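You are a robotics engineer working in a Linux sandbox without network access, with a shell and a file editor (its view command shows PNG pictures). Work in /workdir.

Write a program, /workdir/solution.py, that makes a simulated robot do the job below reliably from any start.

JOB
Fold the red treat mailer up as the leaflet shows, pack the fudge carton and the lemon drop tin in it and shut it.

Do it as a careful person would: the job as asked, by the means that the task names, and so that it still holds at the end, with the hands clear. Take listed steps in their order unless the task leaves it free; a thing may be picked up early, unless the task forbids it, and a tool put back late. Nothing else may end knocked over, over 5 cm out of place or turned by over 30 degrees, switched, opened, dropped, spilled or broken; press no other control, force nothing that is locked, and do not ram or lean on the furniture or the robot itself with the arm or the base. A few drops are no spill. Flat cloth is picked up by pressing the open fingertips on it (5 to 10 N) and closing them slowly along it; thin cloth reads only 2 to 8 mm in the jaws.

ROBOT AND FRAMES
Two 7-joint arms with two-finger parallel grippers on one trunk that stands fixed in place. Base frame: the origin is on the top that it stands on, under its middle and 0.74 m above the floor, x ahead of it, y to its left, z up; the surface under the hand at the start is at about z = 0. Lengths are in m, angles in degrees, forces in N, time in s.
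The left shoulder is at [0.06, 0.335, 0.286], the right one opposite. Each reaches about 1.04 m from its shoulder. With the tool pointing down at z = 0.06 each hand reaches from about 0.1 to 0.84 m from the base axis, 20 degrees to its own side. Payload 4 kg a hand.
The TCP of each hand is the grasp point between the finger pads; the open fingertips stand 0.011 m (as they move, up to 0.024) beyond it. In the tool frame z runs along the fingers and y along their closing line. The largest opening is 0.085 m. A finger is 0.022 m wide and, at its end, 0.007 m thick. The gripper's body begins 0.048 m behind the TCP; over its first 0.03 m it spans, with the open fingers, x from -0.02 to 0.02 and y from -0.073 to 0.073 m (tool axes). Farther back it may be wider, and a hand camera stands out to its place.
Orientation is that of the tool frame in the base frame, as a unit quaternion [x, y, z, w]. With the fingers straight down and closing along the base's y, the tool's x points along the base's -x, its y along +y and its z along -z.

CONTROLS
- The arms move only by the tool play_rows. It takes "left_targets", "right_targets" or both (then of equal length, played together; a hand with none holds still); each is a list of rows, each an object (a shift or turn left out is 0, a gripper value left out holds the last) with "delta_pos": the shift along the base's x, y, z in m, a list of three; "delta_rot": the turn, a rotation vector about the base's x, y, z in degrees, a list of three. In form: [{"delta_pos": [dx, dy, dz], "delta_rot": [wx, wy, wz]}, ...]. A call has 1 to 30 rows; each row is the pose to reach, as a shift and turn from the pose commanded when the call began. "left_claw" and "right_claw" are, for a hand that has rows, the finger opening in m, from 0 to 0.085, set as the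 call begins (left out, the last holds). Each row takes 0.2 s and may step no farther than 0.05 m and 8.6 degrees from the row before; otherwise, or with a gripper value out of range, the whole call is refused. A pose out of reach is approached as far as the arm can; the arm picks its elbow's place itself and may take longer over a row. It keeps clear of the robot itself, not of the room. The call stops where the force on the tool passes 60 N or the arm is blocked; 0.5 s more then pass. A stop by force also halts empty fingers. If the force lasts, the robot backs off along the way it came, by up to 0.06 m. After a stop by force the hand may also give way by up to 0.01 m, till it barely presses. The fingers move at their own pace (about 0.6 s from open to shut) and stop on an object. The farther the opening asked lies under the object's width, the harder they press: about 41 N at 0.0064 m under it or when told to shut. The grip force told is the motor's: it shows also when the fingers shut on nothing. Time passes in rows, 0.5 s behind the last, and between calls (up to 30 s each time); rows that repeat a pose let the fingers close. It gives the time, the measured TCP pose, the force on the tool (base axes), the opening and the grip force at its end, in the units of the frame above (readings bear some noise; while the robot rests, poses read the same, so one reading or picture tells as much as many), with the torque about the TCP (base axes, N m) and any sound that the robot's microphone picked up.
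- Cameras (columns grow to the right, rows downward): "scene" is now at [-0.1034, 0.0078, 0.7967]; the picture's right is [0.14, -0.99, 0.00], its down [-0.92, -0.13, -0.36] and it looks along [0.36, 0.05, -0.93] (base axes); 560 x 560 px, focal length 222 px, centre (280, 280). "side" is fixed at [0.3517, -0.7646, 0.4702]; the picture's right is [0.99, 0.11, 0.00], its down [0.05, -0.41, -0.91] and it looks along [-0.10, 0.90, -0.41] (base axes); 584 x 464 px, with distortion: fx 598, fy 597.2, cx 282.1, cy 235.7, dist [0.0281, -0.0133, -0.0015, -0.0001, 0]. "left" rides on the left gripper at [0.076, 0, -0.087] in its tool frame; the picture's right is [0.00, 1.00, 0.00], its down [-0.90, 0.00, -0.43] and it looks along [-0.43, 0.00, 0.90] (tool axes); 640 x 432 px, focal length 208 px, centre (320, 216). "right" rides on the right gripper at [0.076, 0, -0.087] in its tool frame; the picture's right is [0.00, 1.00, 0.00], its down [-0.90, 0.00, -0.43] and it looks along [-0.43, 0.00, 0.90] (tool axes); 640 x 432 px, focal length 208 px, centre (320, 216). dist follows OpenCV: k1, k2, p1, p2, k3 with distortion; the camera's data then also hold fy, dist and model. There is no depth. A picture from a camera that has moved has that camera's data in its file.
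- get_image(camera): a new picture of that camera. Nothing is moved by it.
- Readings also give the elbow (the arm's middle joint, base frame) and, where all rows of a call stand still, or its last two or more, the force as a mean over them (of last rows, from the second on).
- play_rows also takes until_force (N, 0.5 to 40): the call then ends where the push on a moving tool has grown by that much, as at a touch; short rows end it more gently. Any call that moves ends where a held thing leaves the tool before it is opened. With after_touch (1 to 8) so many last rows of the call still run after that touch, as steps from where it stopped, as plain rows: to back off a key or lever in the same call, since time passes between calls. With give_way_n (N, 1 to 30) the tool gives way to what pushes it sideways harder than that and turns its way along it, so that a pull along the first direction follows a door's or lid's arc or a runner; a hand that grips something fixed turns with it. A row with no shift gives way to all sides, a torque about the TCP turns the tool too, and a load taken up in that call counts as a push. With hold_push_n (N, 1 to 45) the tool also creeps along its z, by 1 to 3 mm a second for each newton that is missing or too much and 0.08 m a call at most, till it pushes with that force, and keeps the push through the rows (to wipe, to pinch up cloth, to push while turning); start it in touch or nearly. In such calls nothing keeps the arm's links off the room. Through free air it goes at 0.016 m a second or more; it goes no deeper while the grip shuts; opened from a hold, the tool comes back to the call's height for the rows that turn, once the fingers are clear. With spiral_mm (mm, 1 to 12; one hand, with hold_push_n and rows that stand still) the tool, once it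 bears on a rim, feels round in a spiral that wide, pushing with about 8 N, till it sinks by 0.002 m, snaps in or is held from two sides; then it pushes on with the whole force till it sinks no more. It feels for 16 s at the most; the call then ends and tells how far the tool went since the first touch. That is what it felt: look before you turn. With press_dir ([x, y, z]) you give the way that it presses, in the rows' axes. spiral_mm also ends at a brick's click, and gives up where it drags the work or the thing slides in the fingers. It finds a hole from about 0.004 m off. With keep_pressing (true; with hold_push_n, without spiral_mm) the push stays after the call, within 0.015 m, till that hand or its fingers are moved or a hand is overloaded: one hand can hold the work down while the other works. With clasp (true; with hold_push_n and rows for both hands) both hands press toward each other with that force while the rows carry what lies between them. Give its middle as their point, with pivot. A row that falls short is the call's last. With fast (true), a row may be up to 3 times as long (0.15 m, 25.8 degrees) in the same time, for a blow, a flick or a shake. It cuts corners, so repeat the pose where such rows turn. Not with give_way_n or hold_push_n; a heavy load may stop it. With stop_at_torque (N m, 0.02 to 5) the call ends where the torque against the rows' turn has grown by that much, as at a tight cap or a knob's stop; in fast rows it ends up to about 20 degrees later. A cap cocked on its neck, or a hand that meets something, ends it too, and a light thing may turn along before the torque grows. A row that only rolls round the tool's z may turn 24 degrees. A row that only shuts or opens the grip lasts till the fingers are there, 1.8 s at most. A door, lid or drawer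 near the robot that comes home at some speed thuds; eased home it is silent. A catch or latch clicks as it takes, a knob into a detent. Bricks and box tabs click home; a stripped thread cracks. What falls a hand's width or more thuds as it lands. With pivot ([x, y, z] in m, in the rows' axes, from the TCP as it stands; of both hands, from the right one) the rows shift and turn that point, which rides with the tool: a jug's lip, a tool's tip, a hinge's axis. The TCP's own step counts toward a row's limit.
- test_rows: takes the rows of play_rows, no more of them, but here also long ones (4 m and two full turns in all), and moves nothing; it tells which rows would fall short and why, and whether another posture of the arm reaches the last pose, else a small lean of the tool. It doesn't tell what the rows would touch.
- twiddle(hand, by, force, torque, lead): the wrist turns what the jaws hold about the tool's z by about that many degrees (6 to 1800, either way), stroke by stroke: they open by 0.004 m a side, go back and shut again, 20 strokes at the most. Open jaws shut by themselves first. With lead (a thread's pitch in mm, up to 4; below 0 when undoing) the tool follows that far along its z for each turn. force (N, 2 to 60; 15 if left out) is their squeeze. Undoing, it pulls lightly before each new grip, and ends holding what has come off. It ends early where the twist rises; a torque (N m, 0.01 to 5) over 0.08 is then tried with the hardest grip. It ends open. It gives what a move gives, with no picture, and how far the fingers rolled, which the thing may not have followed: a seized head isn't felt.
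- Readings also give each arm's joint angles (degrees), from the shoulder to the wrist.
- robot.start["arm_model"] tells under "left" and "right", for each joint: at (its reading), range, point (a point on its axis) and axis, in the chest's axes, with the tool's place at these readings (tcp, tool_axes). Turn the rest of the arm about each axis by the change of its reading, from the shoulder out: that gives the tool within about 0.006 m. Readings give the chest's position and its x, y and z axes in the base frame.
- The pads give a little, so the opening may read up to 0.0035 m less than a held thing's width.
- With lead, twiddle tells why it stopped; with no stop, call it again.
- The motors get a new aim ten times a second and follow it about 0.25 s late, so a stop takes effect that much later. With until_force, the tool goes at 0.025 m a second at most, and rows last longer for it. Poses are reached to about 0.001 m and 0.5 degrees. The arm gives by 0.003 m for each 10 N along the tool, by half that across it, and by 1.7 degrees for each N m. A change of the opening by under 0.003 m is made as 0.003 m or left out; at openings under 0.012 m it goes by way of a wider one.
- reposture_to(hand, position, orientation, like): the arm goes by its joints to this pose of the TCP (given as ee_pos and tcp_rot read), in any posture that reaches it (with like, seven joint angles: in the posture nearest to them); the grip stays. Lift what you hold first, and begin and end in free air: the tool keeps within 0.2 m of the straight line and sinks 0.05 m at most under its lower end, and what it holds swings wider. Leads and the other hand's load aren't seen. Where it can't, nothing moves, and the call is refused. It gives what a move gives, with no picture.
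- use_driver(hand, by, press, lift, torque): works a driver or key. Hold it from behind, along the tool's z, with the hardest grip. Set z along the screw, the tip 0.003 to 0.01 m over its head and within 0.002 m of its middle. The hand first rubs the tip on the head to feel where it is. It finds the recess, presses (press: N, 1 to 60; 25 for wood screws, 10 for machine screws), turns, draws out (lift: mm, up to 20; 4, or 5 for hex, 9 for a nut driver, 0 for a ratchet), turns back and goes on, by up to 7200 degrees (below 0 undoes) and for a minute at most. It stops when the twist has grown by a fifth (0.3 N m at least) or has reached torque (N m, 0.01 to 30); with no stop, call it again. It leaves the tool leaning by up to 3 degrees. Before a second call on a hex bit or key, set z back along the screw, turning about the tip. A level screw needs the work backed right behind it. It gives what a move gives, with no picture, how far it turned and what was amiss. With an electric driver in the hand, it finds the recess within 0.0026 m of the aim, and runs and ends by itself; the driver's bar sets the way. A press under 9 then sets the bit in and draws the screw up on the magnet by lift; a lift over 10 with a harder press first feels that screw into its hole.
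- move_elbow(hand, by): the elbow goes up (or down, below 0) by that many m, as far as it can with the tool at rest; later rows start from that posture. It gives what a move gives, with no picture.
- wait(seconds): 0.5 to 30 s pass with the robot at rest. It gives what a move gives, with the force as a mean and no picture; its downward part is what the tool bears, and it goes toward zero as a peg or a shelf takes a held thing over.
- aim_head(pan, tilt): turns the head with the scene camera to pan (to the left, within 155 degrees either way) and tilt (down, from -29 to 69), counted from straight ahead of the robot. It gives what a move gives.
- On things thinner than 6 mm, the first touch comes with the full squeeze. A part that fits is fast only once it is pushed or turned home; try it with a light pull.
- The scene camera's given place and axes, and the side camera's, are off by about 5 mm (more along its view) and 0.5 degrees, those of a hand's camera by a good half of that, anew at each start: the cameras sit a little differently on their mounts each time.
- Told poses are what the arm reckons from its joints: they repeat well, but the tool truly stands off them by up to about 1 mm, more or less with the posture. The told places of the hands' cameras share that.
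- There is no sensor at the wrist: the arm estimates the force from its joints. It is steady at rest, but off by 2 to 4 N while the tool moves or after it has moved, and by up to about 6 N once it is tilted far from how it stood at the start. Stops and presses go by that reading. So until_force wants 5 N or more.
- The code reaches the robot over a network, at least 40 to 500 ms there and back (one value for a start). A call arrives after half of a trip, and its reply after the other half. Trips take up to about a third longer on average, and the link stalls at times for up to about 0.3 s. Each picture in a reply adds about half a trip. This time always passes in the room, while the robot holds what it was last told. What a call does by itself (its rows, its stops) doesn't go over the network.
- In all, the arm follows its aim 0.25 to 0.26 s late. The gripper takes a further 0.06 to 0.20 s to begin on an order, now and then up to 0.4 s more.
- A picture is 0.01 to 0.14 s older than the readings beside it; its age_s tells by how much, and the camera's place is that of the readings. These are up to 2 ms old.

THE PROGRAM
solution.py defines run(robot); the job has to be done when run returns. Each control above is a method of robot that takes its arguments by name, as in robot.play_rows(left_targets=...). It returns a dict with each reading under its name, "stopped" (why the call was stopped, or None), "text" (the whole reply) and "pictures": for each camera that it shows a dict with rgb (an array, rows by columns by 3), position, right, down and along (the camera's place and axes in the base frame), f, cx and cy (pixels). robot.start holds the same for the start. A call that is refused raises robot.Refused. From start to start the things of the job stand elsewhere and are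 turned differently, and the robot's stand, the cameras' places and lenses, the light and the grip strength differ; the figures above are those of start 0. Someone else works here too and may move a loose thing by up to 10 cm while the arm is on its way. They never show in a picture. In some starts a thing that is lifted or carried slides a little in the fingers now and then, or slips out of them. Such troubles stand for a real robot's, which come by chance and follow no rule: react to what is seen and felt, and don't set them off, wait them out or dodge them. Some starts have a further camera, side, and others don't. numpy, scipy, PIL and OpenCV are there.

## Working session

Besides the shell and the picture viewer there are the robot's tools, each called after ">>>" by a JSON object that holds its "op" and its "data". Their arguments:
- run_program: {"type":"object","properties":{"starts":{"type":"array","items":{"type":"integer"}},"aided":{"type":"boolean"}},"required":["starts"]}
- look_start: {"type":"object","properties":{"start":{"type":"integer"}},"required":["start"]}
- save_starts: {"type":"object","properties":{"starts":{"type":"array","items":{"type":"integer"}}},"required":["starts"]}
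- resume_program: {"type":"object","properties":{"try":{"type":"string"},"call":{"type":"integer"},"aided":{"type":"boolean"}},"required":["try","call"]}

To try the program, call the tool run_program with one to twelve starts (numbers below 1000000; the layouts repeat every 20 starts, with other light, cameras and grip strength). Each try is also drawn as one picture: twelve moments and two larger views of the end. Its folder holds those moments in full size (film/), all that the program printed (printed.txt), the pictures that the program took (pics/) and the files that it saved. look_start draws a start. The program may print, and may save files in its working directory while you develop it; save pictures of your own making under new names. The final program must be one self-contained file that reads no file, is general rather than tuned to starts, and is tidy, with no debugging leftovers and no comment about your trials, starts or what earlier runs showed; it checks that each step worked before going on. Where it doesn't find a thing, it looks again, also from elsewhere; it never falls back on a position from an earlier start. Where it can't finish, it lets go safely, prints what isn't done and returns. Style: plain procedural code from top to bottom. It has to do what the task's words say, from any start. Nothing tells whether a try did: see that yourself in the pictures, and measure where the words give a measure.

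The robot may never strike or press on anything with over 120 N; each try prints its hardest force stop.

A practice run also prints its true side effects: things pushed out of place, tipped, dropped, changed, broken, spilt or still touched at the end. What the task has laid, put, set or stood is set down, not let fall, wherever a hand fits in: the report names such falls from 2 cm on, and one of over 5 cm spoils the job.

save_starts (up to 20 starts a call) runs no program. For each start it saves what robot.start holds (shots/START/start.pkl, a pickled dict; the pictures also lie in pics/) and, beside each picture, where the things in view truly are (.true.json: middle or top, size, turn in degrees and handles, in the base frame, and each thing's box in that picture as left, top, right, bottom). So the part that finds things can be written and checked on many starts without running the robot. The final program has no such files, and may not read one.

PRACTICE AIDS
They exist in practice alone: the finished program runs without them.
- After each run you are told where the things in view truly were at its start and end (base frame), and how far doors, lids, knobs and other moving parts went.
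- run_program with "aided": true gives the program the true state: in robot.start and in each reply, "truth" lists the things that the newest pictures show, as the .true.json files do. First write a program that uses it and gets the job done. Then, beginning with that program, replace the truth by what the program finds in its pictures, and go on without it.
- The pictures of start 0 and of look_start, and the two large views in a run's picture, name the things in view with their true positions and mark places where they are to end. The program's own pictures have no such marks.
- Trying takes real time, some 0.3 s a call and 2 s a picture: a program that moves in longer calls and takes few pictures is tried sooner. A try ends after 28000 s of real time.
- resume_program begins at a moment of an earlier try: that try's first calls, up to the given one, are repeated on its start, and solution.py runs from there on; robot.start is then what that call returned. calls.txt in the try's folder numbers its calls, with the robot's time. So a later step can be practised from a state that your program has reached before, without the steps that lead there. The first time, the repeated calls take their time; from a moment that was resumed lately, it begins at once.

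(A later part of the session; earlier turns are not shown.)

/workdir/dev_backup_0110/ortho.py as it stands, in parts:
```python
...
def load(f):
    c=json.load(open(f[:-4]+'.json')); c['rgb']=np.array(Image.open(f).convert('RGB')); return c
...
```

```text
truly, at the end (base frame, m): red treat mailer middle [0.398, -0.015, 0.002], turned 180.0 degrees; fudge carton middle [0.427, -0.031, 0.012], turned 178.0 degrees; red treat mailer inside top [0.398, -0.019, 0.003], turned 180.0 degrees; lemon drop tin middle [0.348, -0.017, 0.012], turned 135.0 degrees; red treat mailer right wall top middle [0.308, -0.014, 0.059], turned to 91.8 degrees (shut 90.0, open 0.0); red treat mailer back wall middle [0.398, -0.065, 0.031], turned to 91.2 degrees (shut 90.0, open 0.0); red treat mailer lid middle [0.398, -0.015, 0.057], turned to 91.5 degrees (shut 90.0, open 0.0); red treat mailer right back ear middle [0.308, -0.042, 0.029], turned to 89.4 degrees (shut 90.0, open 0.0); red treat mailer right lid wing middle [0.316, -0.015, 0.036], turned to 89.3 degrees (shut 90.0, open 0.0); red treat mailer front wall middle [0.398, 0.037, 0.03], turned to 89.3 degrees (shut 90.0, open 0.0); red treat mailer tuck flap middle [0.398, 0.034, 0.029], turned to 88.1 degrees (shut 90.0, open 0.0); red treat mailer right inner wall middle [0.312, -0.014, 0.031], turned to 87.5 degrees (shut 90.0, open 0.0); red treat mailer right outer wall middle [0.305, -0.014, 0.031], turned to 89.5 degrees (shut 90.0, open 0.0); red treat mailer right front ear middle [0.308, 0.015, 0.029], turned to 89.4 degrees (shut 90.0, open 0.0); red treat mailer left wall top middle [0.488, -0.015, 0.059], turned to 92.6 degrees (shut 90.0, open 0.0); red treat mailer left back ear middle [0.488, -0.044,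 0.029], turned to 89.5 degrees (shut 90.0, open 0.0)
truly, parts that move: red treat mailer left outer wall turns from 90 (shut) to 0 (open) degrees: -0 at the start, -0 to 90.5 on the way, 89.5 at the end; red treat mailer left wall top turns from 90 (shut) to 0 (open) degrees: -0 at the start, -0 to 99 on the way, 92.6 at the end; red treat mailer tuck flap turns from 90 (shut) to 0 (open) degrees: -0 at the start, -3.6 to 114.9 on the way, 88.1 at the end; red treat mailer left inner wall turns from 90 (shut) to 0 (open) degrees: -0 at the start, -0 to 110.6 on the way, 86.7 at the end; red treat mailer left back ear turns from 90 (shut) to 0 (open) degrees: 0 at the start, -8.1 to 149.1 on the way, 89.5 at the end; red treat mailer left front ear turns from 90 (shut) to 0 (open) degrees: -0 at the start, -27.9 to 159.8 on the way, 89.4 at the end; red treat mailer left lid wing turns from 90 (shut) to 0 (open) degrees: 0 at the start, -0.2 to 159.5 on the way, 90.1 at the end; red treat mailer lid turns from 90 (shut) to 0 (open) degrees: -0 at the start, -16.5 to 91.5 on the way, 91.5 at the end
The mailer is folded, packed and shut.

start 212: the program ran to its end; ended at 681 s after 390 calls; force stops 0; side effects: none; picture: runs/081_start212/film.png
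truly, at the start (base frame, m): red treat mailer middle [0.291, 0.125, 0.002], turned -27.0 degrees; fudge carton middle [0.349, -0.066, 0.009], turned 177.0 degrees; red treat mailer inside top [0.293, 0.129, 0.003], turned -27.0 degrees; lemon drop tin middle [0.251, -0.192, 0.009], turned -142.0 degrees; red treat mailer right lid wing middle [0.455, 0.221, 0.002], turned to 0.0 degrees (shut 90.0, open 0.0); mailer leaflet middle [0.662, 0.154, 0.133], turned -94.0 degrees; red treat mailer tuck flap middle [0.396, 0.335, 0.002], turned to -0.0 degrees (shut 90.0, open 0.0); red treat mailer right back ear middle [0.427, 0.145, 0.002], turned to 0.0 degrees (shut 90.0, open 0.0); red treat mailer lid middle [0.363, 0.267, 0.002], turned to -0.0 degrees (shut 90.0, open 0.0); red treat mailer back wall middle [0.327, 0.197, 0.002], turned to -0.0 degrees (shut 90.0, open 0.0); red treat mailer right front ear middle [0.356, 0.004, 0.002], turned to -0.0 degrees (shut 90.0, open 0.0); red treat mailer right outer wall middle [0.4, 0.07, 0.002], turned to -0.0 degrees (shut 90.0, open 0.0); red treat mailer right wall top middle [0.429, 0.055, 0.002], turned to -0.0 degrees (shut 90.0, open 0.0); red treat mailer right inner wall middle [0.457, 0.041, 0.002], turned to -0.0 degrees (shut 90.0, open 0.0); red treat mailer left lid wing middle [0.271, 0.314, 0.002], turned to 0.0 degrees (shut 90.0, open 0.0); red treat mailer left back ear middle [0.226, 0.246, 0.002], turned to 0.0 degrees (shut 90.0, open 0.0)
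truly, at the end (base frame, m): red treat mailer middle [0.394, -0.014, 0.002], turned -180.0 degrees; fudge carton middle [0.422, -0.029, 0.012], turned 179.0 degrees; red treat mailer inside top [0.394, -0.018, 0.003], turned -180.0 degrees; lemon drop tin middle [0.342, -0.012, 0.012], turned -175.0 degrees; red treat mailer right wall top middle [0.304, -0.014, 0.06], turned to 90.9 degrees (shut 90.0, open 0.0); red treat mailer back wall middle [0.394, -0.065, 0.031], turned to 91.2 degrees (shut 90.0, open 0.0); red treat mailer lid middle [0.394, -0.015, 0.057], turned to 91.5 degrees (shut 90.0, open 0.0); red treat mailer right back ear middle [0.304, -0.043, 0.029], turned to 89.4 degrees (shut 90.0, open 0.0); red treat mailer right lid wing middle [0.312, -0.015, 0.036], turned to 90.5 degrees (shut 90.0, open 0.0); red treat mailer front wall middle [0.394, 0.038, 0.03], turned to 89.3 degrees (shut 90.0, open 0.0); red treat mailer tuck flap middle [0.394, 0.035, 0.029], turned to 88.1 degrees (shut 90.0, open 0.0); red treat mailer right inner wall middle [0.307, -0.014, 0.031], turned to 88.4 degrees (shut 90.0, open 0.0); red treat mailer right front ear middle [0.304, 0.015, 0.029], turned to 89.4 degrees (shut 90.0, open 0.0); red treat mailer right outer wall middle [0.3, -0.014, 0.031], turned to 89.5 degrees (shut 90.0, open 0.0); red treat mailer left wall top middle [0.484, -0.014, 0.059], turned to 92.1 degrees (shut 90.0, open 0.0); red treat mailer left back ear middle [0.484, -0.042, 0.029], turned to 89.5 degrees (shut 90.0, open 0.0)
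truly, parts that move: red treat mailer right lid wing turns from 90 (shut) to 0 (open) degrees: 0 at the start, -0.7 to 159.8 on the way, 90.5 at the end; red treat mailer tuck flap turns from 90 (shut) to 0 (open) degrees: -0 at the start, -2 to 117.9 on the way, 88.1 at the end; red treat mailer right back ear turns from 90 (shut) to 0 (open) degrees: 0 at the start, -9.7 to 147.4 on the way, 89.4 at the end; red treat mailer lid turns from 90 (shut) to 0 (open) degrees: -0 at the start, -19.5 to 91.5 on the way, 91.5 at the end; red treat mailer back wall turns from 90 (shut) to 0 (open) degrees: -0 at the start, -0 to 140.8 on the way, 91.2 at the end; red treat mailer right front ear turns from 90 (shut) to 0 (open) degrees: -0 at the start, -27.9 to 161.6 on the way, 89.4 at the end; red treat mailer right outer wall turns from 90 (shut) to 0 (open) degrees: -0 at the start, -0.1 to 90.5 on the way, 89.5 at the end; red treat mailer right wall top turns from 90 (shut) to 0 (open) degrees: -0 at the start, -0.9 to 99.2 on the way, 90.9 at the end
The mailer is folded, packed and shut.

start 214: the program ran to its end; ended at 633 s after 378 calls; force stops 0; side effects: none; picture: runs/081_start214/film.png
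truly, at the start (base frame, m): red treat mailer middle [0.362, -0.13, 0.002], turned 122.0 degrees; fudge carton middle [0.378, -0.386, 0.009], turned -95.0 degrees; red treat mailer inside top [0.359, -0.132, 0.003], turned 122.0 degrees; lemon drop tin middle [0.223, -0.417, 0.009], turned 44.0 degrees; mailer leaflet middle [0.639, -0.118, 0.133], turned -92.0 degrees; red treat mailer front wall middle [0.43, -0.087, 0.002], turned to 0.0 degrees (shut 90.0, open 0.0); red treat mailer right front ear middle [0.369, 0.007, 0.002], turned to -0.0 degrees (shut 90.0, open 0.0); red treat mailer left front ear middle [0.489, -0.183, 0.002], turned to -0.0 degrees (shut 90.0, open 0.0); red treat mailer left inner wall middle [0.462, -0.288, 0.002], turned to -0.0 degrees (shut 90.0, open 0.0); red treat mailer left wall top middle [0.445, -0.261, 0.002], turned to -0.0 degrees (shut 90.0, open 0.0); red treat mailer left back ear middle [0.355, -0.267, 0.002], turned to 0.0 degrees (shut 90.0, open 0.0); red treat mailer left lid wing middle [0.282, -0.303, 0.002], turned to 0.0 degrees (shut 90.0, open 0.0); red treat mailer right outer wall middle [0.297, -0.027, 0.002], turned to -0.0 degrees (shut 90.0, open 0.0); red treat mailer left outer wall middle [0.428, -0.234, 0.002], turned to -0.0 degrees (shut 90.0, open 0.0); red treat mailer right wall top middle [0.279, 0.001, 0.002], turned to -0.0 degrees (shut 90.0, open 0.0); red treat mailer right inner wall middle [0.262, 0.027, 0.002], turned to -0.0 degrees (shut 90.0, open 0.0)
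truly, at the end (base frame, m): red treat mailer middle [0.395, -0.016, 0.002], turned -180.0 degrees; fudge carton middle [0.425, -0.027, 0.012], turned 179.0 degrees; red treat mailer inside top [0.395, -0.02, 0.003], turned -180.0 degrees; lemon drop tin middle [0.345, -0.009, 0.012], turned 70.0 degrees; red treat mailer right wall top middle [0.305, -0.016, 0.059], turned to 91.5 degrees (shut 90.0, open 0.0); red treat mailer back wall middle [0.396, -0.067, 0.031], turned to 91.2 degrees (shut 90.0, open 0.0); red treat mailer lid middle [0.395, -0.016, 0.057], turned to 91.5 degrees (shut 90.0, open 0.0); red treat mailer right back ear middle [0.305, -0.044, 0.029], turned to 89.4 degrees (shut 90.0, open 0.0); red treat mailer right lid wing middle [0.313, -0.017, 0.036], turned to 88.9 degrees (shut 90.0, open 0.0); red treat mailer front wall middle [0.395, 0.036, 0.03], turned to 89.3 degrees (shut 90.0, open 0.0); red treat mailer right inner wall middle [0.309, -0.016, 0.031], turned to 87.8 degrees (shut 90.0, open 0.0); red treat mailer tuck flap middle [0.395, 0.033, 0.029], turned to 88.0 degrees (shut 90.0, open 0.0); red treat mailer right outer wall middle [0.302, -0.016, 0.031], turned to 89.5 degrees (shut 90.0, open 0.0); red treat mailer right front ear middle [0.305, 0.014, 0.029], turned to 89.4 degrees (shut 90.0, open 0.0); red treat mailer left wall top middle [0.486, -0.016, 0.059], turned to 92.4 degrees (shut 90.0, open 0.0); red treat mailer left back ear middle [0.486, -0.044, 0.029], turned to 89.5 degrees (shut 90.0, open 0.0)
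truly, parts that move: red treat mailer front wall turns from 90 (shut) to 0 (open) degrees: 0 at the start, 0 to 146.7 on the way, 89.3 at the end; red treat mailer right front ear turns from 90 (shut) to 0 (open) degrees: -0 at the start, -27.9 to 162.3 on the way, 89.4 at the end; red treat mailer left front ear turns from 90 (shut) to 0 (open) degrees: -0 at the start, -27.9 to 161.3 on the way, 89.4 at the end; red treat mailer left inner wall turns from 90 (shut) to 0 (open) degrees: -0 at the start, -0 to 110.3 on the way, 86.8 at the end; red treat mailer left wall top turns from 90 (shut) to 0 (open) degrees: -0 at the start, -0 to 99 on the way, 92.4 at the end; red treat mailer left back ear turns from 90 (shut) to 0 (open) degrees: 0 at the start, -8 to 148.1 on the way, 89.5 at the end; red treat mailer left lid wing turns from 90 (shut) to 0 (open) degrees: 0 at the start, 0 to 155.1 on the way, 88.9 at the end; red treat mailer right outer wall turns from 90 (shut) to 0 (open) degrees: -0 at the start, -0.2 to 90.5 on the way, 89.5 at the end
The mailer is folded, packed and shut.

start 215: the program ran to its end; ended at 742 s after 412 calls; force stops 0; side effects: none; picture: runs/081_start215/film.png
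truly, at the start (base frame, m): red treat mailer middle [0.331, 0.129, 0.002], turned -166.0 degrees; fudge carton middle [0.215, -0.122, 0.009], turned 36.0 degrees; red treat mailer inside top [0.332, 0.125, 0.003], turned -166.0 degrees; lemon drop tin middle [0.554, -0.109, 0.009], turned -11.0 degrees; red treat mailer tuck flap middle [0.387, -0.099, 0.002], turned to -0.0 degrees (shut 90.0, open 0.0); red treat mailer left front ear middle [0.422, 0.232, 0.002], turned to -0.0 degrees (shut 90.0, open 0.0); red treat mailer lid middle [0.369, -0.026, 0.002], turned to -0.0 degrees (shut 90.0, open 0.0); red treat mailer left lid wing middle [0.47, -0.002, 0.002], turned to 0.0 degrees (shut 90.0, open 0.0); red treat mailer left wall top middle [0.482, 0.166, 0.002], turned to -0.0 degrees (shut 90.0, open 0.0); red treat mailer left inner wall middle [0.512, 0.173, 0.002], turned to -0.0 degrees (shut 90.0, open 0.0); red treat mailer left outer wall middle [0.45, 0.158, 0.002], turned to -0.0 degrees (shut 90.0, open 0.0); mailer leaflet middle [0.699, 0.175, 0.133], turned -90.0 degrees; red treat mailer right lid wing middle [0.269, -0.051, 0.002], turned to 0.0 degrees (shut 90.0, open 0.0); red treat mailer front wall middle [0.312, 0.207, 0.002], turned to 0.0 degrees (shut 90.0, open 0.0); red treat mailer back wall middle [0.351, 0.05, 0.002], turned to -0.0 degrees (shut 90.0, open 0.0); red treat mailer left back ear middle [0.459, 0.079, 0.002], turned to 0.0 degrees (shut 90.0, open 0.0)
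truly, at the end (base frame, m): red treat mailer middle [0.394, -0.013, 0.002], turned -180.0 degrees; fudge carton middle [0.421, -0.029, 0.012], turned 0.0 degrees; red treat mailer inside top [0.394, -0.017, 0.003], turned -180.0 degrees; lemon drop tin middle [0.341, -0.013, 0.012], turned -34.0 degrees; red treat mailer right wall top middle [0.304, -0.013, 0.06], turned to 91.0 degrees (shut 90.0, open 0.0); red treat mailer back wall middle [0.394, -0.064, 0.031], turned to 91.2 degrees (shut 90.0, open 0.0); red treat mailer lid middle [0.394, -0.013, 0.057], turned to 91.5 degrees (shut 90.0, open 0.0); red treat mailer right back ear middle [0.304, -0.042, 0.029], turned to 89.4 degrees (shut 90.0, open 0.0); red treat mailer right lid wing middle [0.312, -0.014, 0.036], turned to 91.1 degrees (shut 90.0, open 0.0); red treat mailer front wall middle [0.394, 0.039, 0.03], turned to 89.3 degrees (shut 90.0, open 0.0); red treat mailer tuck flap middle [0.394, 0.036, 0.029], turned to 88.1 degrees (shut 90.0, open 0.0); red treat mailer right inner wall middle [0.307, -0.013, 0.031], turned to 88.3 degrees (shut 90.0, open 0.0); red treat mailer right outer wall middle [0.3, -0.013, 0.031], turned to 89.5 degrees (shut 90.0, open 0.0); red treat mailer right front ear middle [0.304, 0.016, 0.029], turned to 89.4 degrees (shut 90.0, open 0.0); red treat mailer left wall top middle [0.484, -0.013, 0.059], turned to 92.5 degrees (shut 90.0, open 0.0); red treat mailer left back ear middle [0.484, -0.041, 0.029], turned to 89.5 degrees (shut 90.0, open 0.0)
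truly, parts that move: red treat mailer tuck flap turns from 90 (shut) to 0 (open) degrees: -0 at the start, -0.6 to 117.9 on the way, 88.1 at the end; red treat mailer left front ear turns from 90 (shut) to 0 (open) degrees: -0 at the start, -27.9 to 161.1 on the way, 89.4 at the end; red treat mailer lid turns from 90 (shut) to 0 (open) degrees: -0 at the start, -19.4 to 91.5 on the way, 91.5 at the end; red treat mailer left lid wing turns from 90 (shut) to 0 (open) degrees: 0 at the start, 0 to 161.2 on the way, 91.2 at the end; red treat mailer left wall top turns from 90 (shut) to 0 (open) degrees: -0 at the start, -0 to 98.9 on the way, 92.5 at the end; red treat mailer left inner wall turns from 90 (shut) to 0 (open) degrees: -0 at the start, -0 to 109.7 on the way, 86.8 at the end; red treat mailer left outer wall turns from 90 (shut) to 0 (open) degrees: -0 at the start, -0 to 90.5 on the way, 89.5 at the end; red treat mailer right lid wing turns from 90 (shut) to 0 (open) degrees: 0 at the start, -0.6 to 160.9 on the way, 91.1 at the end
The mailer is folded, packed and shut.

start 216: the program ran to its end; ended at 710 s after 413 calls; force stops 0; side effects: none; picture: runs/081_start216/film.png
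truly, at the start (base frame, m): red treat mailer middle [0.237, -0.101, 0.002], turned -118.0 degrees; fudge carton middle [0.433, -0.335, 0.009], turned 150.0 degrees; red treat mailer inside top [0.241, -0.103, 0.003], turned -118.0 degrees; lemon drop tin middle [0.207, -0.329, 0.009], turned 12.0 degrees; mailer leaflet middle [0.627, -0.094, 0.133], turned -93.0 degrees; red treat mailer left lid wing middle [0.427, -0.086, 0.002], turned to 0.0 degrees (shut 90.0, open 0.0); red treat mailer left back ear middle [0.36, -0.04, 0.002], turned to 0.0 degrees (shut 90.0, open 0.0); red treat mailer lid middle [0.378, -0.177, 0.002], turned to -0.0 degrees (shut 90.0, open 0.0); red treat mailer tuck flap middle [0.444, -0.212, 0.002], turned to -0.0 degrees (shut 90.0, open 0.0); red treat mailer back wall middle [0.308, -0.139, 0.002], turned to -0.0 degrees (shut 90.0, open 0.0); red treat mailer left outer wall middle [0.296, 0.007, 0.002], turned to -0.0 degrees (shut 90.0, open 0.0); red treat mailer left wall top middle [0.311, 0.035, 0.002], turned to -0.0 degrees (shut 90.0, open 0.0); red treat mailer left inner wall middle [0.326, 0.063, 0.002], turned to -0.0 degrees (shut 90.0, open 0.0); red treat mailer right lid wing middle [0.329, -0.268, 0.002], turned to 0.0 degrees (shut 90.0, open 0.0); red treat mailer right back ear middle [0.254, -0.237, 0.002], turned to 0.0 degrees (shut 90.0, open 0.0); red treat mailer left front ear middle [0.221, 0.036, 0.002], turned to -0.0 degrees (shut 90.0, open 0.0)
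truly, at the end (base frame, m): red treat mailer middle [0.395, -0.013, 0.002], turned -179.0 degrees; fudge carton middle [0.425, -0.033, 0.012], turned 180.0 degrees; red treat mailer inside top [0.395, -0.017, 0.003], turned -179.0 degrees; lemon drop tin middle [0.347, -0.019, 0.012], turned 34.0 degrees; red treat mailer right wall top middle [0.305, -0.014, 0.059], turned to 91.0 degrees (shut 90.0, open 0.0); red treat mailer back wall middle [0.396, -0.064, 0.031], turned to 91.2 degrees (shut 90.0, open 0.0); red treat mailer lid middle [0.395, -0.013, 0.057], turned to 91.5 degrees (shut 90.0, open 0.0); red treat mailer right back ear middle [0.306, -0.043, 0.029], turned to 89.4 degrees (shut 90.0, open 0.0); red treat mailer right lid wing middle [0.314, -0.015, 0.036], turned to 91.0 degrees (shut 90.0, open 0.0); red treat mailer front wall middle [0.395, 0.039, 0.03], turned to 89.2 degrees (shut 90.0, open 0.0); red treat mailer tuck flap middle [0.395, 0.036, 0.029], turned to 88.1 degrees (shut 90.0, open 0.0); red treat mailer right inner wall middle [0.309, -0.014, 0.031], turned to 88.2 degrees (shut 90.0, open 0.0); red treat mailer right front ear middle [0.305, 0.015, 0.029], turned to 89.4 degrees (shut 90.0, open 0.0); red treat mailer right outer wall middle [0.302, -0.014, 0.031], turned to 89.5 degrees (shut 90.0, open 0.0); red treat mailer left wall top middle [0.486, -0.011, 0.06], turned to 90.8 degrees (shut 90.0, open 0.0); red treat mailer left back ear middle [0.486, -0.04, 0.029], turned to 89.4 degrees (shut 90.0, open 0.0)
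truly, parts that move: red treat mailer left lid wing turns from 90 (shut) to 0 (open) degrees: 0 at the start, -0.1 to 155.3 on the way, 88.9 at the end; red treat mailer left back ear turns from 90 (shut) to 0 (open) degrees: 0 at the start, -7.3 to 146.1 on the way, 89.4 at the end; red treat mailer lid turns from 90 (shut) to 0 (open) degrees: -0 at the start, -16 to 91.5 on the way, 91.5 at the end; red treat mailer tuck flap turns from 90 (shut) to 0 (open) degrees: -0 at the start, -2.6 to 116.8 on the way, 88.1 at the end; red treat mailer back wall turns from 90 (shut) to 0 (open) degrees: -0 at the start, -0 to 139.7 on the way, 91.2 at the end; red treat mailer left outer wall turns from 90 (shut) to 0 (open) degrees: -0 at the start, -0 to 90.5 on the way, 89.5 at the end; red treat mailer left wall top turns from 90 (shut) to 0 (open) degrees: -0 at the start, -0 to 98.9 on the way, 90.8 at the end; red treat mailer left inner wall turns from 90 (shut) to 0 (open) degrees: -0 at the start, -0 to 110.7 on the way, 88.5 at the end
The mailer is folded, packed and shut.

start 217: the program ran to its end; ended at 719 s after 390 calls; force stops 0; side effects: none; picture: runs/081_start217/film.png
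truly, at the start (base frame, m): red treat mailer middle [0.271, 0.098, 0.002], turned -82.0 degrees; fudge carton middle [0.256, -0.17, 0.009], turned -50.0 degrees; red treat mailer inside top [0.275, 0.098, 0.003], turned -82.0 degrees; lemon drop tin middle [0.398, -0.135, 0.009], turned 88.0 degrees; red treat mailer lid middle [0.428, 0.12, 0.002], turned to -0.0 degrees (shut 90.0, open 0.0); red treat mailer left lid wing middle [0.414, 0.222, 0.002], turned to 0.0 degrees (shut 90.0, open 0.0); red treat mailer tuck flap middle [0.503, 0.131, 0.002], turned to -0.0 degrees (shut 90.0, open 0.0); red treat mailer back wall middle [0.35, 0.109, 0.002], turned to -0.0 degrees (shut 90.0, open 0.0); red treat mailer left back ear middle [0.333, 0.22, 0.002], turned to 0.0 degrees (shut 90.0, open 0.0); red treat mailer right lid wing middle [0.443, 0.018, 0.002], turned to 0.0 degrees (shut 90.0, open 0.0); mailer leaflet middle [0.692, 0.151, 0.133], turned -88.0 degrees; red treat mailer right back ear middle [0.365, -0.002, 0.002], turned to 0.0 degrees (shut 90.0, open 0.0); red treat mailer left outer wall middle [0.253, 0.219, 0.002], turned to -0.0 degrees (shut 90.0, open 0.0); red treat mailer left wall top middle [0.249, 0.251, 0.002], turned to -0.0 degrees (shut 90.0, open 0.0); red treat mailer left inner wall middle [0.244, 0.282, 0.002], turned to -0.0 degrees (shut 90.0, open 0.0); red treat mailer right outer wall middle [0.288, -0.024, 0.002], turned to -0.0 degrees (shut 90.0, open 0.0)
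truly, at the end (base frame, m): red treat mailer middle [0.395, -0.013, 0.002], turned 179.0 degrees; fudge carton middle [0.425, -0.032, 0.012], turned -1.0 degrees; red treat mailer inside top [0.395, -0.017, 0.003], turned 179.0 degrees; lemon drop tin middle [0.342, -0.011, 0.012], turned 59.0 degrees; red treat mailer right wall top middle [0.305, -0.012, 0.059], turned to 91.4 degrees (shut 90.0, open 0.0); red treat mailer back wall middle [0.395, -0.064, 0.031], turned to 91.2 degrees (shut 90.0, open 0.0); red treat mailer lid middle [0.395, -0.013, 0.057], turned to 91.5 degrees (shut 90.0, open 0.0); red treat mailer right back ear middle [0.305, -0.04, 0.029], turned to 89.4 degrees (shut 90.0, open 0.0); red treat mailer right lid wing middle [0.314, -0.013, 0.036], turned to 90.3 degrees (shut 90.0, open 0.0); red treat mailer front wall middle [0.396, 0.039, 0.03], turned to 89.3 degrees (shut 90.0, open 0.0); red treat mailer tuck flap middle [0.396, 0.036, 0.029], turned to 88.1 degrees (shut 90.0, open 0.0); red treat mailer right front ear middle [0.306, 0.018, 0.029], turned to 89.4 degrees (shut 90.0, open 0.0); red treat mailer right inner wall middle [0.309, -0.012, 0.031], turned to 87.9 degrees (shut 90.0, open 0.0); red treat mailer right outer wall middle [0.302, -0.012, 0.031], turned to 89.5 degrees (shut 90.0, open 0.0); red treat mailer left wall top middle [0.486, -0.014, 0.059], turned to 92.6 degrees (shut 90.0, open 0.0); red treat mailer left back ear middle [0.485, -0.043, 0.029], turned to 89.5 degrees (shut 90.0, open 0.0)
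truly, parts that move: red treat mailer lid turns from 90 (shut) to 0 (open) degrees: -0 at the start, -18.1 to 91.5 on the way, 91.5 at the end; red treat mailer left lid wing turns from 90 (shut) to 0 (open) degrees: 0 at the start, -0.1 to 163 on the way, 92.5 at the end; red treat mailer tuck flap turns from 90 (shut) to 0 (open) degrees: -0 at the start, -2.8 to 116.2 on the way, 88.1 at the end; red treat mailer back wall turns from 90 (shut) to 0 (open) degrees: -0 at the start, -0 to 139.5 on the way, 91.2 at the end; red treat mailer left back ear turns from 90 (shut) to 0 (open) degrees: 0 at the start, -6.9 to 149.4 on the way, 89.5 at the end; red treat mailer right lid wing turns from 90 (shut) to 0 (open) degrees: 0 at the start, -0.4 to 159.3 on the way, 90.3 at the end; red treat mailer right back ear turns from 90 (shut) to 0 (open) degrees: 0 at the start, -6.9 to 145.8 on the way, 89.4 at the end; red treat mailer left outer wall turns from 90 (shut) to 0 (open) degrees: -0 at the start, -0 to 90.5 on the way, 89.5 at the end
The mailer is folded, packed and shut.

start 218: the program ran to its end; ended at 661 s after 401 calls; force stops 0; side effects: none; picture: runs/081_start218/film.png
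truly, at the start (base frame, m): red treat mailer middle [0.546, 0.045, 0.002], turned 155.0 degrees; fudge carton middle [0.248, -0.135, 0.009], turned -148.0 degrees; red treat mailer inside top [0.545, 0.042, 0.003], turned 155.0 degrees; lemon drop tin middle [0.225, 0.217, 0.009], turned 30.0 degrees; red treat mailer right front ear middle [0.477, 0.164, 0.002], turned to -0.0 degrees (shut 90.0, open 0.0); mailer leaflet middle [0.48, -0.33, 0.133], turned 180.0 degrees; red treat mailer right wall top middle [0.406, 0.11, 0.002], turned to -0.0 degrees (shut 90.0, open 0.0); red treat mailer right inner wall middle [0.377, 0.124, 0.002], turned to -0.0 degrees (shut 90.0, open 0.0); red treat mailer right outer wall middle [0.435, 0.097, 0.002], turned to -0.0 degrees (shut 90.0, open 0.0); red treat mailer tuck flap middle [0.448, -0.168, 0.002], turned to -0.0 degrees (shut 90.0, open 0.0); red treat mailer front wall middle [0.58, 0.118, 0.002], turned to 0.0 degrees (shut 90.0, open 0.0); red treat mailer lid middle [0.48, -0.099, 0.002], turned to -0.0 degrees (shut 90.0, open 0.0); red treat mailer right lid wing middle [0.386, -0.056, 0.002], turned to 0.0 degrees (shut 90.0, open 0.0); red treat mailer left lid wing middle [0.573, -0.143, 0.002], turned to 0.0 degrees (shut 90.0, open 0.0); red treat mailer back wall middle [0.513, -0.028, 0.002], turned to -0.0 degrees (shut 90.0, open 0.0); red treat mailer right back ear middle [0.411, 0.021, 0.002], turned to 0.0 degrees (shut 90.0, open 0.0)
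truly, at the end (base frame, m): red treat mailer middle [0.425, 0.074, 0.002], turned 0.0 degrees; fudge carton middle [0.453, 0.091, 0.012], turned 178.0 degrees; red treat mailer inside top [0.425, 0.078, 0.003], turned 0.0 degrees; lemon drop tin middle [0.372, 0.075, 0.012], turned 62.0 degrees; red treat mailer left wall top middle [0.335, 0.075, 0.059], turned to 92.2 degrees (shut 90.0, open 0.0); red treat mailer left back ear middle [0.335, 0.103, 0.029], turned to 89.5 degrees (shut 90.0, open 0.0); red treat mailer left lid wing middle [0.343, 0.076, 0.036], turned to 90.8 degrees (shut 90.0, open 0.0); red treat mailer lid middle [0.425, 0.075, 0.057], turned to 91.5 degrees (shut 90.0, open 0.0); red treat mailer left inner wall middle [0.339, 0.075, 0.031], turned to 87.1 degrees (shut 90.0, open 0.0); red treat mailer left outer wall middle [0.331, 0.075, 0.031], turned to 89.5 degrees (shut 90.0, open 0.0); red treat mailer back wall middle [0.425, 0.125, 0.031], turned to 91.2 degrees (shut 90.0, open 0.0); red treat mailer left front ear middle [0.335, 0.045, 0.029], turned to 89.4 degrees (shut 90.0, open 0.0); red treat mailer tuck flap middle [0.425, 0.025, 0.029], turned to 88.1 degrees (shut 90.0, open 0.0); red treat mailer front wall middle [0.425, 0.022, 0.03], turned to 89.2 degrees (shut 90.0, open 0.0); red treat mailer right wall top middle [0.515, 0.074, 0.059], turned to 91.2 degrees (shut 90.0, open 0.0); mailer leaflet middle [0.48, -0.33, 0.133], turned 180.0 degrees
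truly, parts that move: red treat mailer right front ear turns from 90 (shut) to 0 (open) degrees: -0 at the start, -26.7 to 161.1 on the way, 89.4 at the end; red treat mailer right wall top turns from 90 (shut) to 0 (open) degrees: -0 at the start, -0.9 to 98.8 on the way, 91.2 at the end; red treat mailer right inner wall turns from 90 (shut) to 0 (open) degrees: -0 at the start, -0 to 110.1 on the way, 88.1 at the end; red treat mailer right outer wall turns from 90 (shut) to 0 (open) degrees: -0 at the start, -0.1 to 90.5 on the way, 89.5 at the end; red treat mailer tuck flap turns from 90 (shut) to 0 (open) degrees: -0 at the start, -2.1 to 118 on the way, 88.1 at the end; red treat mailer front wall turns from 90 (shut) to 0 (open) degrees: 0 at the start, 0 to 145.9 on the way, 89.2 at the end; red treat mailer lid turns from 90 (shut) to 0 (open) degrees: -0 at the start, -18.1 to 91.5 on the way, 91.5 at the end; red treat mailer right lid wing turns from 90 (shut) to 0 (open) degrees: 0 at the start, -0.5 to 157.9 on the way, 89.2 at the end
The mailer is folded, packed and shut.

start 219: the program ran to its end; ended at 600 s after 392 calls; force stops 0; side effects: none; picture: runs/081_start219/film.png
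truly, at the start (base frame, m): red treat mailer middle [0.181, 0.139, 0.002], turned -87.0 degrees; fudge carton middle [0.376, -0.255, 0.009], turned -32.0 degrees; red treat mailer inside top [0.185, 0.139, 0.003], turned -87.0 degrees; lemon drop tin middle [0.5, 0.014, 0.009], turned -55.0 degrees; red treat mailer right lid wing middle [0.346, 0.045, 0.002], turned to 0.0 degrees (shut 90.0, open 0.0); red treat mailer tuck flap middle [0.415, 0.153, 0.002], turned to -0.0 degrees (shut 90.0, open 0.0); red treat mailer right back ear middle [0.266, 0.031, 0.002], turned to 0.0 degrees (shut 90.0, open 0.0); red treat mailer lid middle [0.34, 0.148, 0.002], turned to -0.0 degrees (shut 90.0, open 0.0); red treat mailer left lid wing middle [0.334, 0.251, 0.002], turned to 0.0 degrees (shut 90.0, open 0.0); mailer leaflet middle [0.685, 0.237, 0.133], turned -93.0 degrees; red treat mailer back wall middle [0.261, 0.144, 0.002], turned to -0.0 degrees (shut 90.0, open 0.0); red treat mailer right inner wall middle [0.192, -0.047, 0.002], turned to -0.0 degrees (shut 90.0, open 0.0); red treat mailer left back ear middle [0.253, 0.256, 0.002], turned to 0.0 degrees (shut 90.0, open 0.0); red treat mailer right wall top middle [0.19, -0.016, 0.002], turned to -0.0 degrees (shut 90.0, open 0.0); red treat mailer right outer wall middle [0.188, 0.017, 0.002], turned to -0.0 degrees (shut 90.0, open 0.0); red treat mailer left outer wall middle [0.174, 0.261, 0.002], turned to -0.0 degrees (shut 90.0, open 0.0)
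truly, at the end (base frame, m): red treat mailer middle [0.395, -0.013, 0.002], turned -180.0 degrees; fudge carton middle [0.424, -0.027, 0.012], turned -1.0 degrees; red treat mailer inside top [0.395, -0.017, 0.003], turned -180.0 degrees; lemon drop tin middle [0.346, -0.01, 0.012], turned -95.0 degrees; red treat mailer right wall top middle [0.305, -0.013, 0.06], turned to 90.6 degrees (shut 90.0, open 0.0); red treat mailer back wall middle [0.395, -0.064, 0.031], turned to 91.2 degrees (shut 90.0, open 0.0); red treat mailer lid middle [0.395, -0.013, 0.057], turned to 91.5 degrees (shut 90.0, open 0.0); red treat mailer right back ear middle [0.305, -0.041, 0.029], turned to 89.4 degrees (shut 90.0, open 0.0); red treat mailer front wall middle [0.395, 0.039, 0.03], turned to 89.3 degrees (shut 90.0, open 0.0); red treat mailer right lid wing middle [0.313, -0.014, 0.036], turned to 90.5 degrees (shut 90.0, open 0.0); red treat mailer tuck flap middle [0.395, 0.036, 0.029], turned to 88.1 degrees (shut 90.0, open 0.0); red treat mailer right front ear middle [0.305, 0.016, 0.029], turned to 89.4 degrees (shut 90.0, open 0.0); red treat mailer right inner wall middle [0.308, -0.013, 0.031], turned to 88.7 degrees (shut 90.0, open 0.0); red treat mailer right outer wall middle [0.301, -0.013, 0.031], turned to 89.5 degrees (shut 90.0, open 0.0); red treat mailer left wall top middle [0.485, -0.013, 0.06], turned to 90.6 degrees (shut 90.0, open 0.0); red treat mailer left lid wing middle [0.477, -0.014, 0.036], turned to 89.5 degrees (shut 90.0, open 0.0)
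truly, parts that move: red treat mailer right lid wing turns from 90 (shut) to 0 (open) degrees: 0 at the start, -0.5 to 160.5 on the way, 90.5 at the end; red treat mailer tuck flap turns from 90 (shut) to 0 (open) degrees: -0 at the start, -2.1 to 117.4 on the way, 88.1 at the end; red treat mailer right back ear turns from 90 (shut) to 0 (open) degrees: 0 at the start, -6.8 to 146.1 on the way, 89.4 at the end; red treat mailer lid turns from 90 (shut) to 0 (open) degrees: -0 at the start, -18.3 to 91.5 on the way, 91.5 at the end; red treat mailer left lid wing turns from 90 (shut) to 0 (open) degrees: 0 at the start, -0.2 to 158.6 on the way, 89.5 at the end; red treat mailer back wall turns from 90 (shut) to 0 (open) degrees: -0 at the start, -0 to 139.4 on the way, 91.2 at the end; red treat mailer right inner wall turns from 90 (shut) to 0 (open) degrees: -0 at the start, -0 to 109.7 on the way, 88.7 at the end; red treat mailer left back ear turns from 90 (shut) to 0 (open) degrees: 0 at the start, -6.8 to 147.6 on the way, 89.4 at the end
The mailer is folded, packed and shut.
```

```bash
cd /workdir; python3 - <<'E'
import glob,re,difflib
def seq(d):
    pics=[f.split('_')[-1][0] for f in sorted(glob.glob(d+'/pics/*.png'))]
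    names=sorted(glob.glob(d+'/pics/*.png'))
    calls=[l.split() for l in open(d+'/calls.txt')]
    return calls,names
import os
for d in sorted(glob.glob('runs/08[01]_start*')):
    calls,names=seq(d)
    cam={int(os.path.basename(n).split('_')[0]):n.split('_')[-1][0] for n in names}
    s=''.join({'play_rows':'.','get_image':'I','reposture_to':'R','aim_head':'H'}.get(c[3],'?') for c in calls)
    s=re.sub(r'\.+',lambda m:str(len(m.group())),s)
    s=re.sub(r'I+',lambda m:' '+'_abcdefghijkl'[len(m.group())],s)
    print(d[-3:],s.replace('R','R '))
E
```

```text
200 HR R  b1 c1 c1 a7 c1 a7 f1 c2 cR R 1 c14 a2 c11 a1R 13 d5 a2R 1R  c4 cR 1 c8 e5R 1 c1 c8 h6 c3 c6 f7 c3 c6 f30 c24 c5 c2 a8 d2 a9 d2 c6 a9 c5 a2 c3 c16 c
201 HR R  b1 c1 c1 a6 c1 a7 f1 c3 c1 c2 cR R 1 c14 a2 c11 a1R 14 d5 a2R 1R  c4 cR 1 c8 e5R 1 c1 c8 h6 c3 c6 f7 c3 c6 f29 c24 c5 c2 a8 d2 a8 d2 c6 a9 c5 a2 c3 c16 c
203 HR R  b1 c1 c1 a7 c1 a7 f1 c3 cR R 1 c14 a2 c12 a1R 13 d5 a2R 1R  c4 cR 1 c8 e5R 1 c1 c8 h6 c3 c6 f7 c3 c6 f29 c25 c5 c2 a8 d2 a9 d2 c5 a9 c5 a2 c3 c17 c
204 HR R  b1 c1 c1 a7 c1 a7 f1 c3 cR R 1 c14 a3 c12 a1R 13 d5 a2R 1R  c4 cR 1 c8 e5R 1 c1 c8 h6 c3 c6 f7 c3 c6 f31 c25 c5 c2 a8 d2 a8 d2 c6 a9 c5 a2 c3 c17 c
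205 HR R  b1 c1 c1 a1 a7 c1 a7 f1 c3 cR R 1 c14 a2 c11 a1R 14 d5 a2R 1R  c4 cR 1 c8 e5R 1 c1 c8 h6 c3 c6 f7 c3 c6 f29 c24 c5 c2 a8 d2 a9 d2 c5 a9 c5 a2 c3 c17 c
206 HR R  b1 c1 c1 a7 c1 a7 f1 c3 cR R 1 c13 a3 c12 a1R 12 d5 a2R 1R  c4 cR 1 c8 e5R 1 c1 c8 h6 c3 c6 f7 c3 c6 f30 c24 c5 c2 a8 d2 a9 d2 c5 a9 c5 a2 c3 c16 c
208 HR R  b1 c1 c1 a7 c1 a7 f1 c2 c1 c3 cR R 1 c17 a2 c12 a1R 12 d5 a2R 1R  c4 cR 1 c8 e5R 1 c1 c8 h6 c3 c6 f7 c3 c6 f29 c26 c5 c2 a7 d1 c2 a9 d2 a9 d2 c5 a9 c5 a2 c3 c17 c
209 HR R  b1 c1 c1 a7 c1 a7 f1 c3 cR R 1 c14 a2 c12 a1R 12 d5 a2R 1R  c4 cR 1 c8 e5R 1 c1 c8 h6 c3 c6 f7 c3 c6 f29 c25 c5 c2 a8 d2 a8 d3 c5 a9 c5 a2 c3 c18 c
210 HR R  b1 c1 c1 a7 c1 a7 f1 c3 cR R 1 c13 a3 c12 a1R 13 d5 a2R 1R  c4 cR 1 c8 e5R 1 c1 c8 h6 c3 c6 f7 c3 c6 f29 c24 c5 c2 a8 d2 a9 d2 c5 a9 c5 a2 c3 c17 c
213 HR R  b1 c1 c1 a7 f1 c2 cR R 1 c14 a2 c12 a1R 12 d5 a2R 1R  c4 cR 1 c8 e5R 1 c1 c8 h6 c3 c6 f7 c3 c6 f29 c24 c5 c2 a1 a9 d2 a9 d2 c5 a9 c5 a2 c3 c16 c
202 HR R  b1 c1 c1 a7 c1 a7 f1 c3 cR R 1 c14 a3 c12 a1R 12 d5 a2R 1R  c4 cR 1 c8 e5R 1 c1 c8 h6 c3 c6 f7 c3 c6 f30 c25 c5 c2 a8 d2 a8 d2 c5 a10 c5 a2 c3 c17 c
207 HR R  b1 c1 c1 a7 c1 a7 f1 c2 cR R 1 c13 a2 c12 a2R 12 d5 a2R 1R  c4 cR 1 c8 e5R 1 c1 c8 h6 c3 c6 f7 c3 c6 f30 c26 c5 c2 a8 d2 a8 d3 c5 a9 c5 a2 c3 c17 c
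211 HR R  b1 c1 c1 a7 c1 a7 f1 c3 c1 c2 cR R 1 c14 a2 c12 a1R 13 d5 a2R 1R  c4 cR 1 c8 e5R 1 c1 c8 h6 c3 c6 f7 c3 c6 f30 c25 c5 c2 a8 d2 a8 d2 c5 a10 c5 a2 c3 c18 c
212 HR R  b1 c1 c1 a7 c1 a7 f1 c2 cR R 1 c13 a3 c12 a1R 13 d5 a2R 1R  c4 cR 1 c8 e5R 1 c1 c8 h6 c3 c6 f7 c3 c6 f29 c24 c5 c2 a8 d2 a9 d2 c5 a9 c5 a2 c3 c18 c
214 HR R  b1 c1 c1 a7 f1 c3 cR R 1 c14 a2 c12 a1R 13 d5 a2R 1R  c4 cR 1 c8 e5R 1 c1 c8 h6 c3 c6 f7 c3 c6 f29 c24 c5 c2 a9 d2 a9 d2 c5 a9 c5 a2 c3 c16 c
215 HR R  b1 c1 c1 a6 c1 a7 c1 a7 f1 c3 c1 c2 cR R 1 c16 a2 c12 a1R 13 d5 a2R 1R  c4 cR 1 c8 e5R 1 c1 c8 h6 c3 c6 f7 c3 c6 f29 c24 c5 c2 a8 d2 a9 d2 c5 a9 c5 a2 c3 c17 c
216 HR R  b1 c1 c1 a1 a7 f1 c2 c1 c2 cR R 1 c14 a2 c12 a1R 12 d5 a2R 1R  c4 cR 1 c8 e5R 1 c1 c8 h6 c3 c6 f7 c3 c6 f30 c24 c24 c5 c2 a8 d2 a8 d2 c5 a9 c5 a2 c3 c16 c
217 HR R  b1 c1 c1 a7 c1 a7 f1 c3 cR R 1 c14 a2 c12 a1R 12 d5 a2R 1R  c4 cR 1 c8 e5R 1 c1 c8 h6 c3 c6 f7 c3 c6 f29 c25 c5 c2 a8 d2 a9 d2 c6 a9 c5 a2 c3 c16 c
218 HR R  b1 c1 c2 a7 c1 a7 f1 c3 c1 c2 cR R 1 c14 a2 c12 a1R 13 d5 a2R 1R  c4 cR 1 c8 e5R 1 c1 c8 h6 c3 c6 f7 c3 c6 f31 c24 c5 c2 a8 d2 a8 d2 c5 a9 c5 a2 c3 c17 c
219 HR R  b1 c1 c1 a7 c2 a7 f1 c3 cR R 1 c14 a2 c12 a1R 13 d5 a2R 1R  c4 cR 1 c8 e5R 1 c1 c8 h6 c3 c6 f7 c3 c6 f30 c25 c5 c2 a8 d2 a8 d2 c5 a9 c5 a2 c3 c17 c
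```

```bash
cd /workdir && ls runs/080_start208/pics/*.png | sed 's/.*\///' | tail -48 | tr '\n' ' '; echo; ls runs/081_start215/pics/*.png | sed 's/.*\///' | head -30 | tr '\n' ' '; echo; ls runs/081_start216/pics/*.png | sed 's/.*\///' | tail -42 | tr '\n' ' '; echo; sed -n 305,345p runs/080_start208/calls.txt | tr '\n' ';'; cat dev/mont.py
```

```text
267_right.png 268_scene.png 269_left.png 270_right.png 301_scene.png 302_left.png 303_right.png 331_scene.png 332_left.png 333_right.png 339_scene.png 340_left.png 341_right.png 344_right.png 352_scene.png 353_left.png 354_right.png 355_right.png 357_scene.png 358_left.png 359_right.png 362_right.png 372_scene.png 373_left.png 374_right.png 375_right.png 378_right.png 388_scene.png 389_left.png 390_right.png 391_right.png 394_scene.png 395_left.png 396_right.png 402_scene.png 412_scene.png 413_left.png 414_right.png 420_scene.png 423_scene.png 424_left.png 425_right.png 429_scene.png 430_left.png 431_right.png 450_scene.png 451_left.png 452_right.png 
000_left.png 000_right.png 000_scene.png 000_side.png 005_left.png 006_right.png 009_scene.png 010_left.png 011_right.png 013_scene.png 014_left.png 015_right.png 017_right.png 027_scene.png 028_left.png 029_right.png 031_right.png 042_scene.png 043_left.png 044_right.png 046_right.png 057_scene.png 058_left.png 059_right.png 060_scene.png 061_left.png 062_right.png 065_scene.png 066_left.png 067_right.png 
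253_scene.png 254_left.png 255_right.png 287_scene.png 288_left.png 289_right.png 315_scene.png 316_left.png 317_right.png 343_scene.png 344_left.png 345_right.png 351_scene.png 352_left.png 353_right.png 356_right.png 365_scene.png 366_left.png 367_right.png 368_right.png 371_right.png 380_scene.png 381_left.png 382_right.png 383_right.png 386_scene.png 387_left.png 388_right.png 394_scene.png 404_scene.png 405_left.png 406_right.png 412_scene.png 415_scene.png 416_left.png 417_right.png 421_scene.png 422_left.png 423_right.png 441_scene.png 442_left.png 443_right.png 
305 559.7 s play_rows;306 561.6 s play_rows;307 563.9 s play_rows;308 567.6 s play_rows;309 570.0 s play_rows;310 570.4 s get_image;311 571.0 s get_image;312 571.5 s get_image;313 573.8 s play_rows;314 578.0 s play_rows;315 578.4 s get_image;316 579.9 s play_rows;317 581.6 s play_rows;318 583.7 s play_rows;319 586.3 s play_rows;320 587.8 s play_rows;321 590.6 s play_rows;322 592.5 s play_rows;323 592.8 s get_image;324 593.4 s get_image;325 594.0 s get_image;326 594.7 s get_image;327 597.2 s play_rows;328 597.5 s get_image;329 598.1 s get_image;330 598.7 s get_image;331 600.9 s play_rows;332 603.9 s play_rows;333 604.3 s get_image;334 605.8 s play_rows;335 607.4 s play_rows;336 609.7 s play_rows;337 614.4 s play_rows;338 615.9 s play_rows;339 617.4 s play_rows;340 621.5 s play_rows;341 622.5 s play_rows;342 624.4 s play_rows;343 624.8 s get_image;344 625.4 s get_image;345 625.9 s get_image;import sys,glob
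from PIL import Image,ImageDraw
# usage: mont.py cols width [crop=l,t,r,b] files...
cols=int(sys.argv[1]);w=int(sys.argv[2]);fs=[];crop=None
for a in sys.argv[3:]:
    if a.startswith('crop='): crop=tuple(map(int,a[5:].split(','))) if a[5:] else None
    else: fs+=[(f,crop) for f in sorted(glob.glob(a))]
ims=[]
for f,c in fs:
    im=Image.open(f).convert('RGB')
    if c: im=im.crop(c)
    im=im.resize((w,int(im.height*w/im.width)),Image.LANCZOS)
    d=ImageDraw.Draw(im);d.rectangle((0,0,150,11),fill='black');d.text((1,0),f.split('/')[1][:3]+' '+f.split('/')[-1],fill='yellow');ims.append(im)
h=max(i.height for i in ims)
W=Image.new('RGB',(cols*w,h*((len(ims)+cols-1)//cols)))
for i,im in enumerate(ims): W.paste(im,((i%cols)*w,(i//cols)*h))
W.save('v.png')
```

```bash
cd /workdir && python3 dev/mont.py 3 460 runs/080_start208/pics/344_right.png runs/080_start208/pics/355_right.png runs/080_start208/pics/359_right.png runs/080_start208/pics/362_right.png runs/080_start208/pics/375_right.png runs/080_start208/pics/391_right.png runs/081_start215/pics/017_right.png runs/081_start215/pics/029_right.png runs/081_start215/pics/031_right.png runs/081_start215/pics/044_right.png runs/081_start215/pics/046_right.png runs/081_start215/pics/059_right.png; python3 - <<'E'
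import json
for n in ('344_right','353_left','354_right'):
    print(n, json.load(open('runs/080_start208/pics/%s.json'%n)).get('position'))
E
sed -n 14,50p runs/081_start215/calls.txt | tr '\n' ';'
```

```text
344_right [0.5158, -0.3226, 0.1611]
353_left [0.4521, 0.1534, 0.1727]
354_right [0.5028, -0.1079, 0.2694]
14 23.6 s play_rows;15 23.9 s get_image;16 25.4 s play_rows;17 27.0 s play_rows;18 33.4 s play_rows;19 36.5 s play_rows;20 37.9 s play_rows;21 40.9 s play_rows;22 41.1 s get_image;23 41.6 s get_image;24 42.1 s get_image;25 45.5 s play_rows;26 45.9 s get_image;27 47.2 s play_rows;28 48.9 s play_rows;29 50.9 s play_rows;30 54.3 s play_rows;31 56.1 s play_rows;32 57.6 s play_rows;33 60.8 s play_rows;34 61.1 s get_image;35 61.5 s get_image;36 62.0 s get_image;37 65.3 s play_rows;38 65.6 s get_image;39 67.1 s play_rows;40 68.7 s play_rows;41 70.7 s play_rows;42 74.5 s play_rows;43 76.3 s play_rows;44 78.4 s play_rows;45 81.4 s play_rows;46 81.8 s get_image;47 82.2 s get_image;48 82.7 s get_image;49 83.3 s get_image;50 83.8 s get_image;
```

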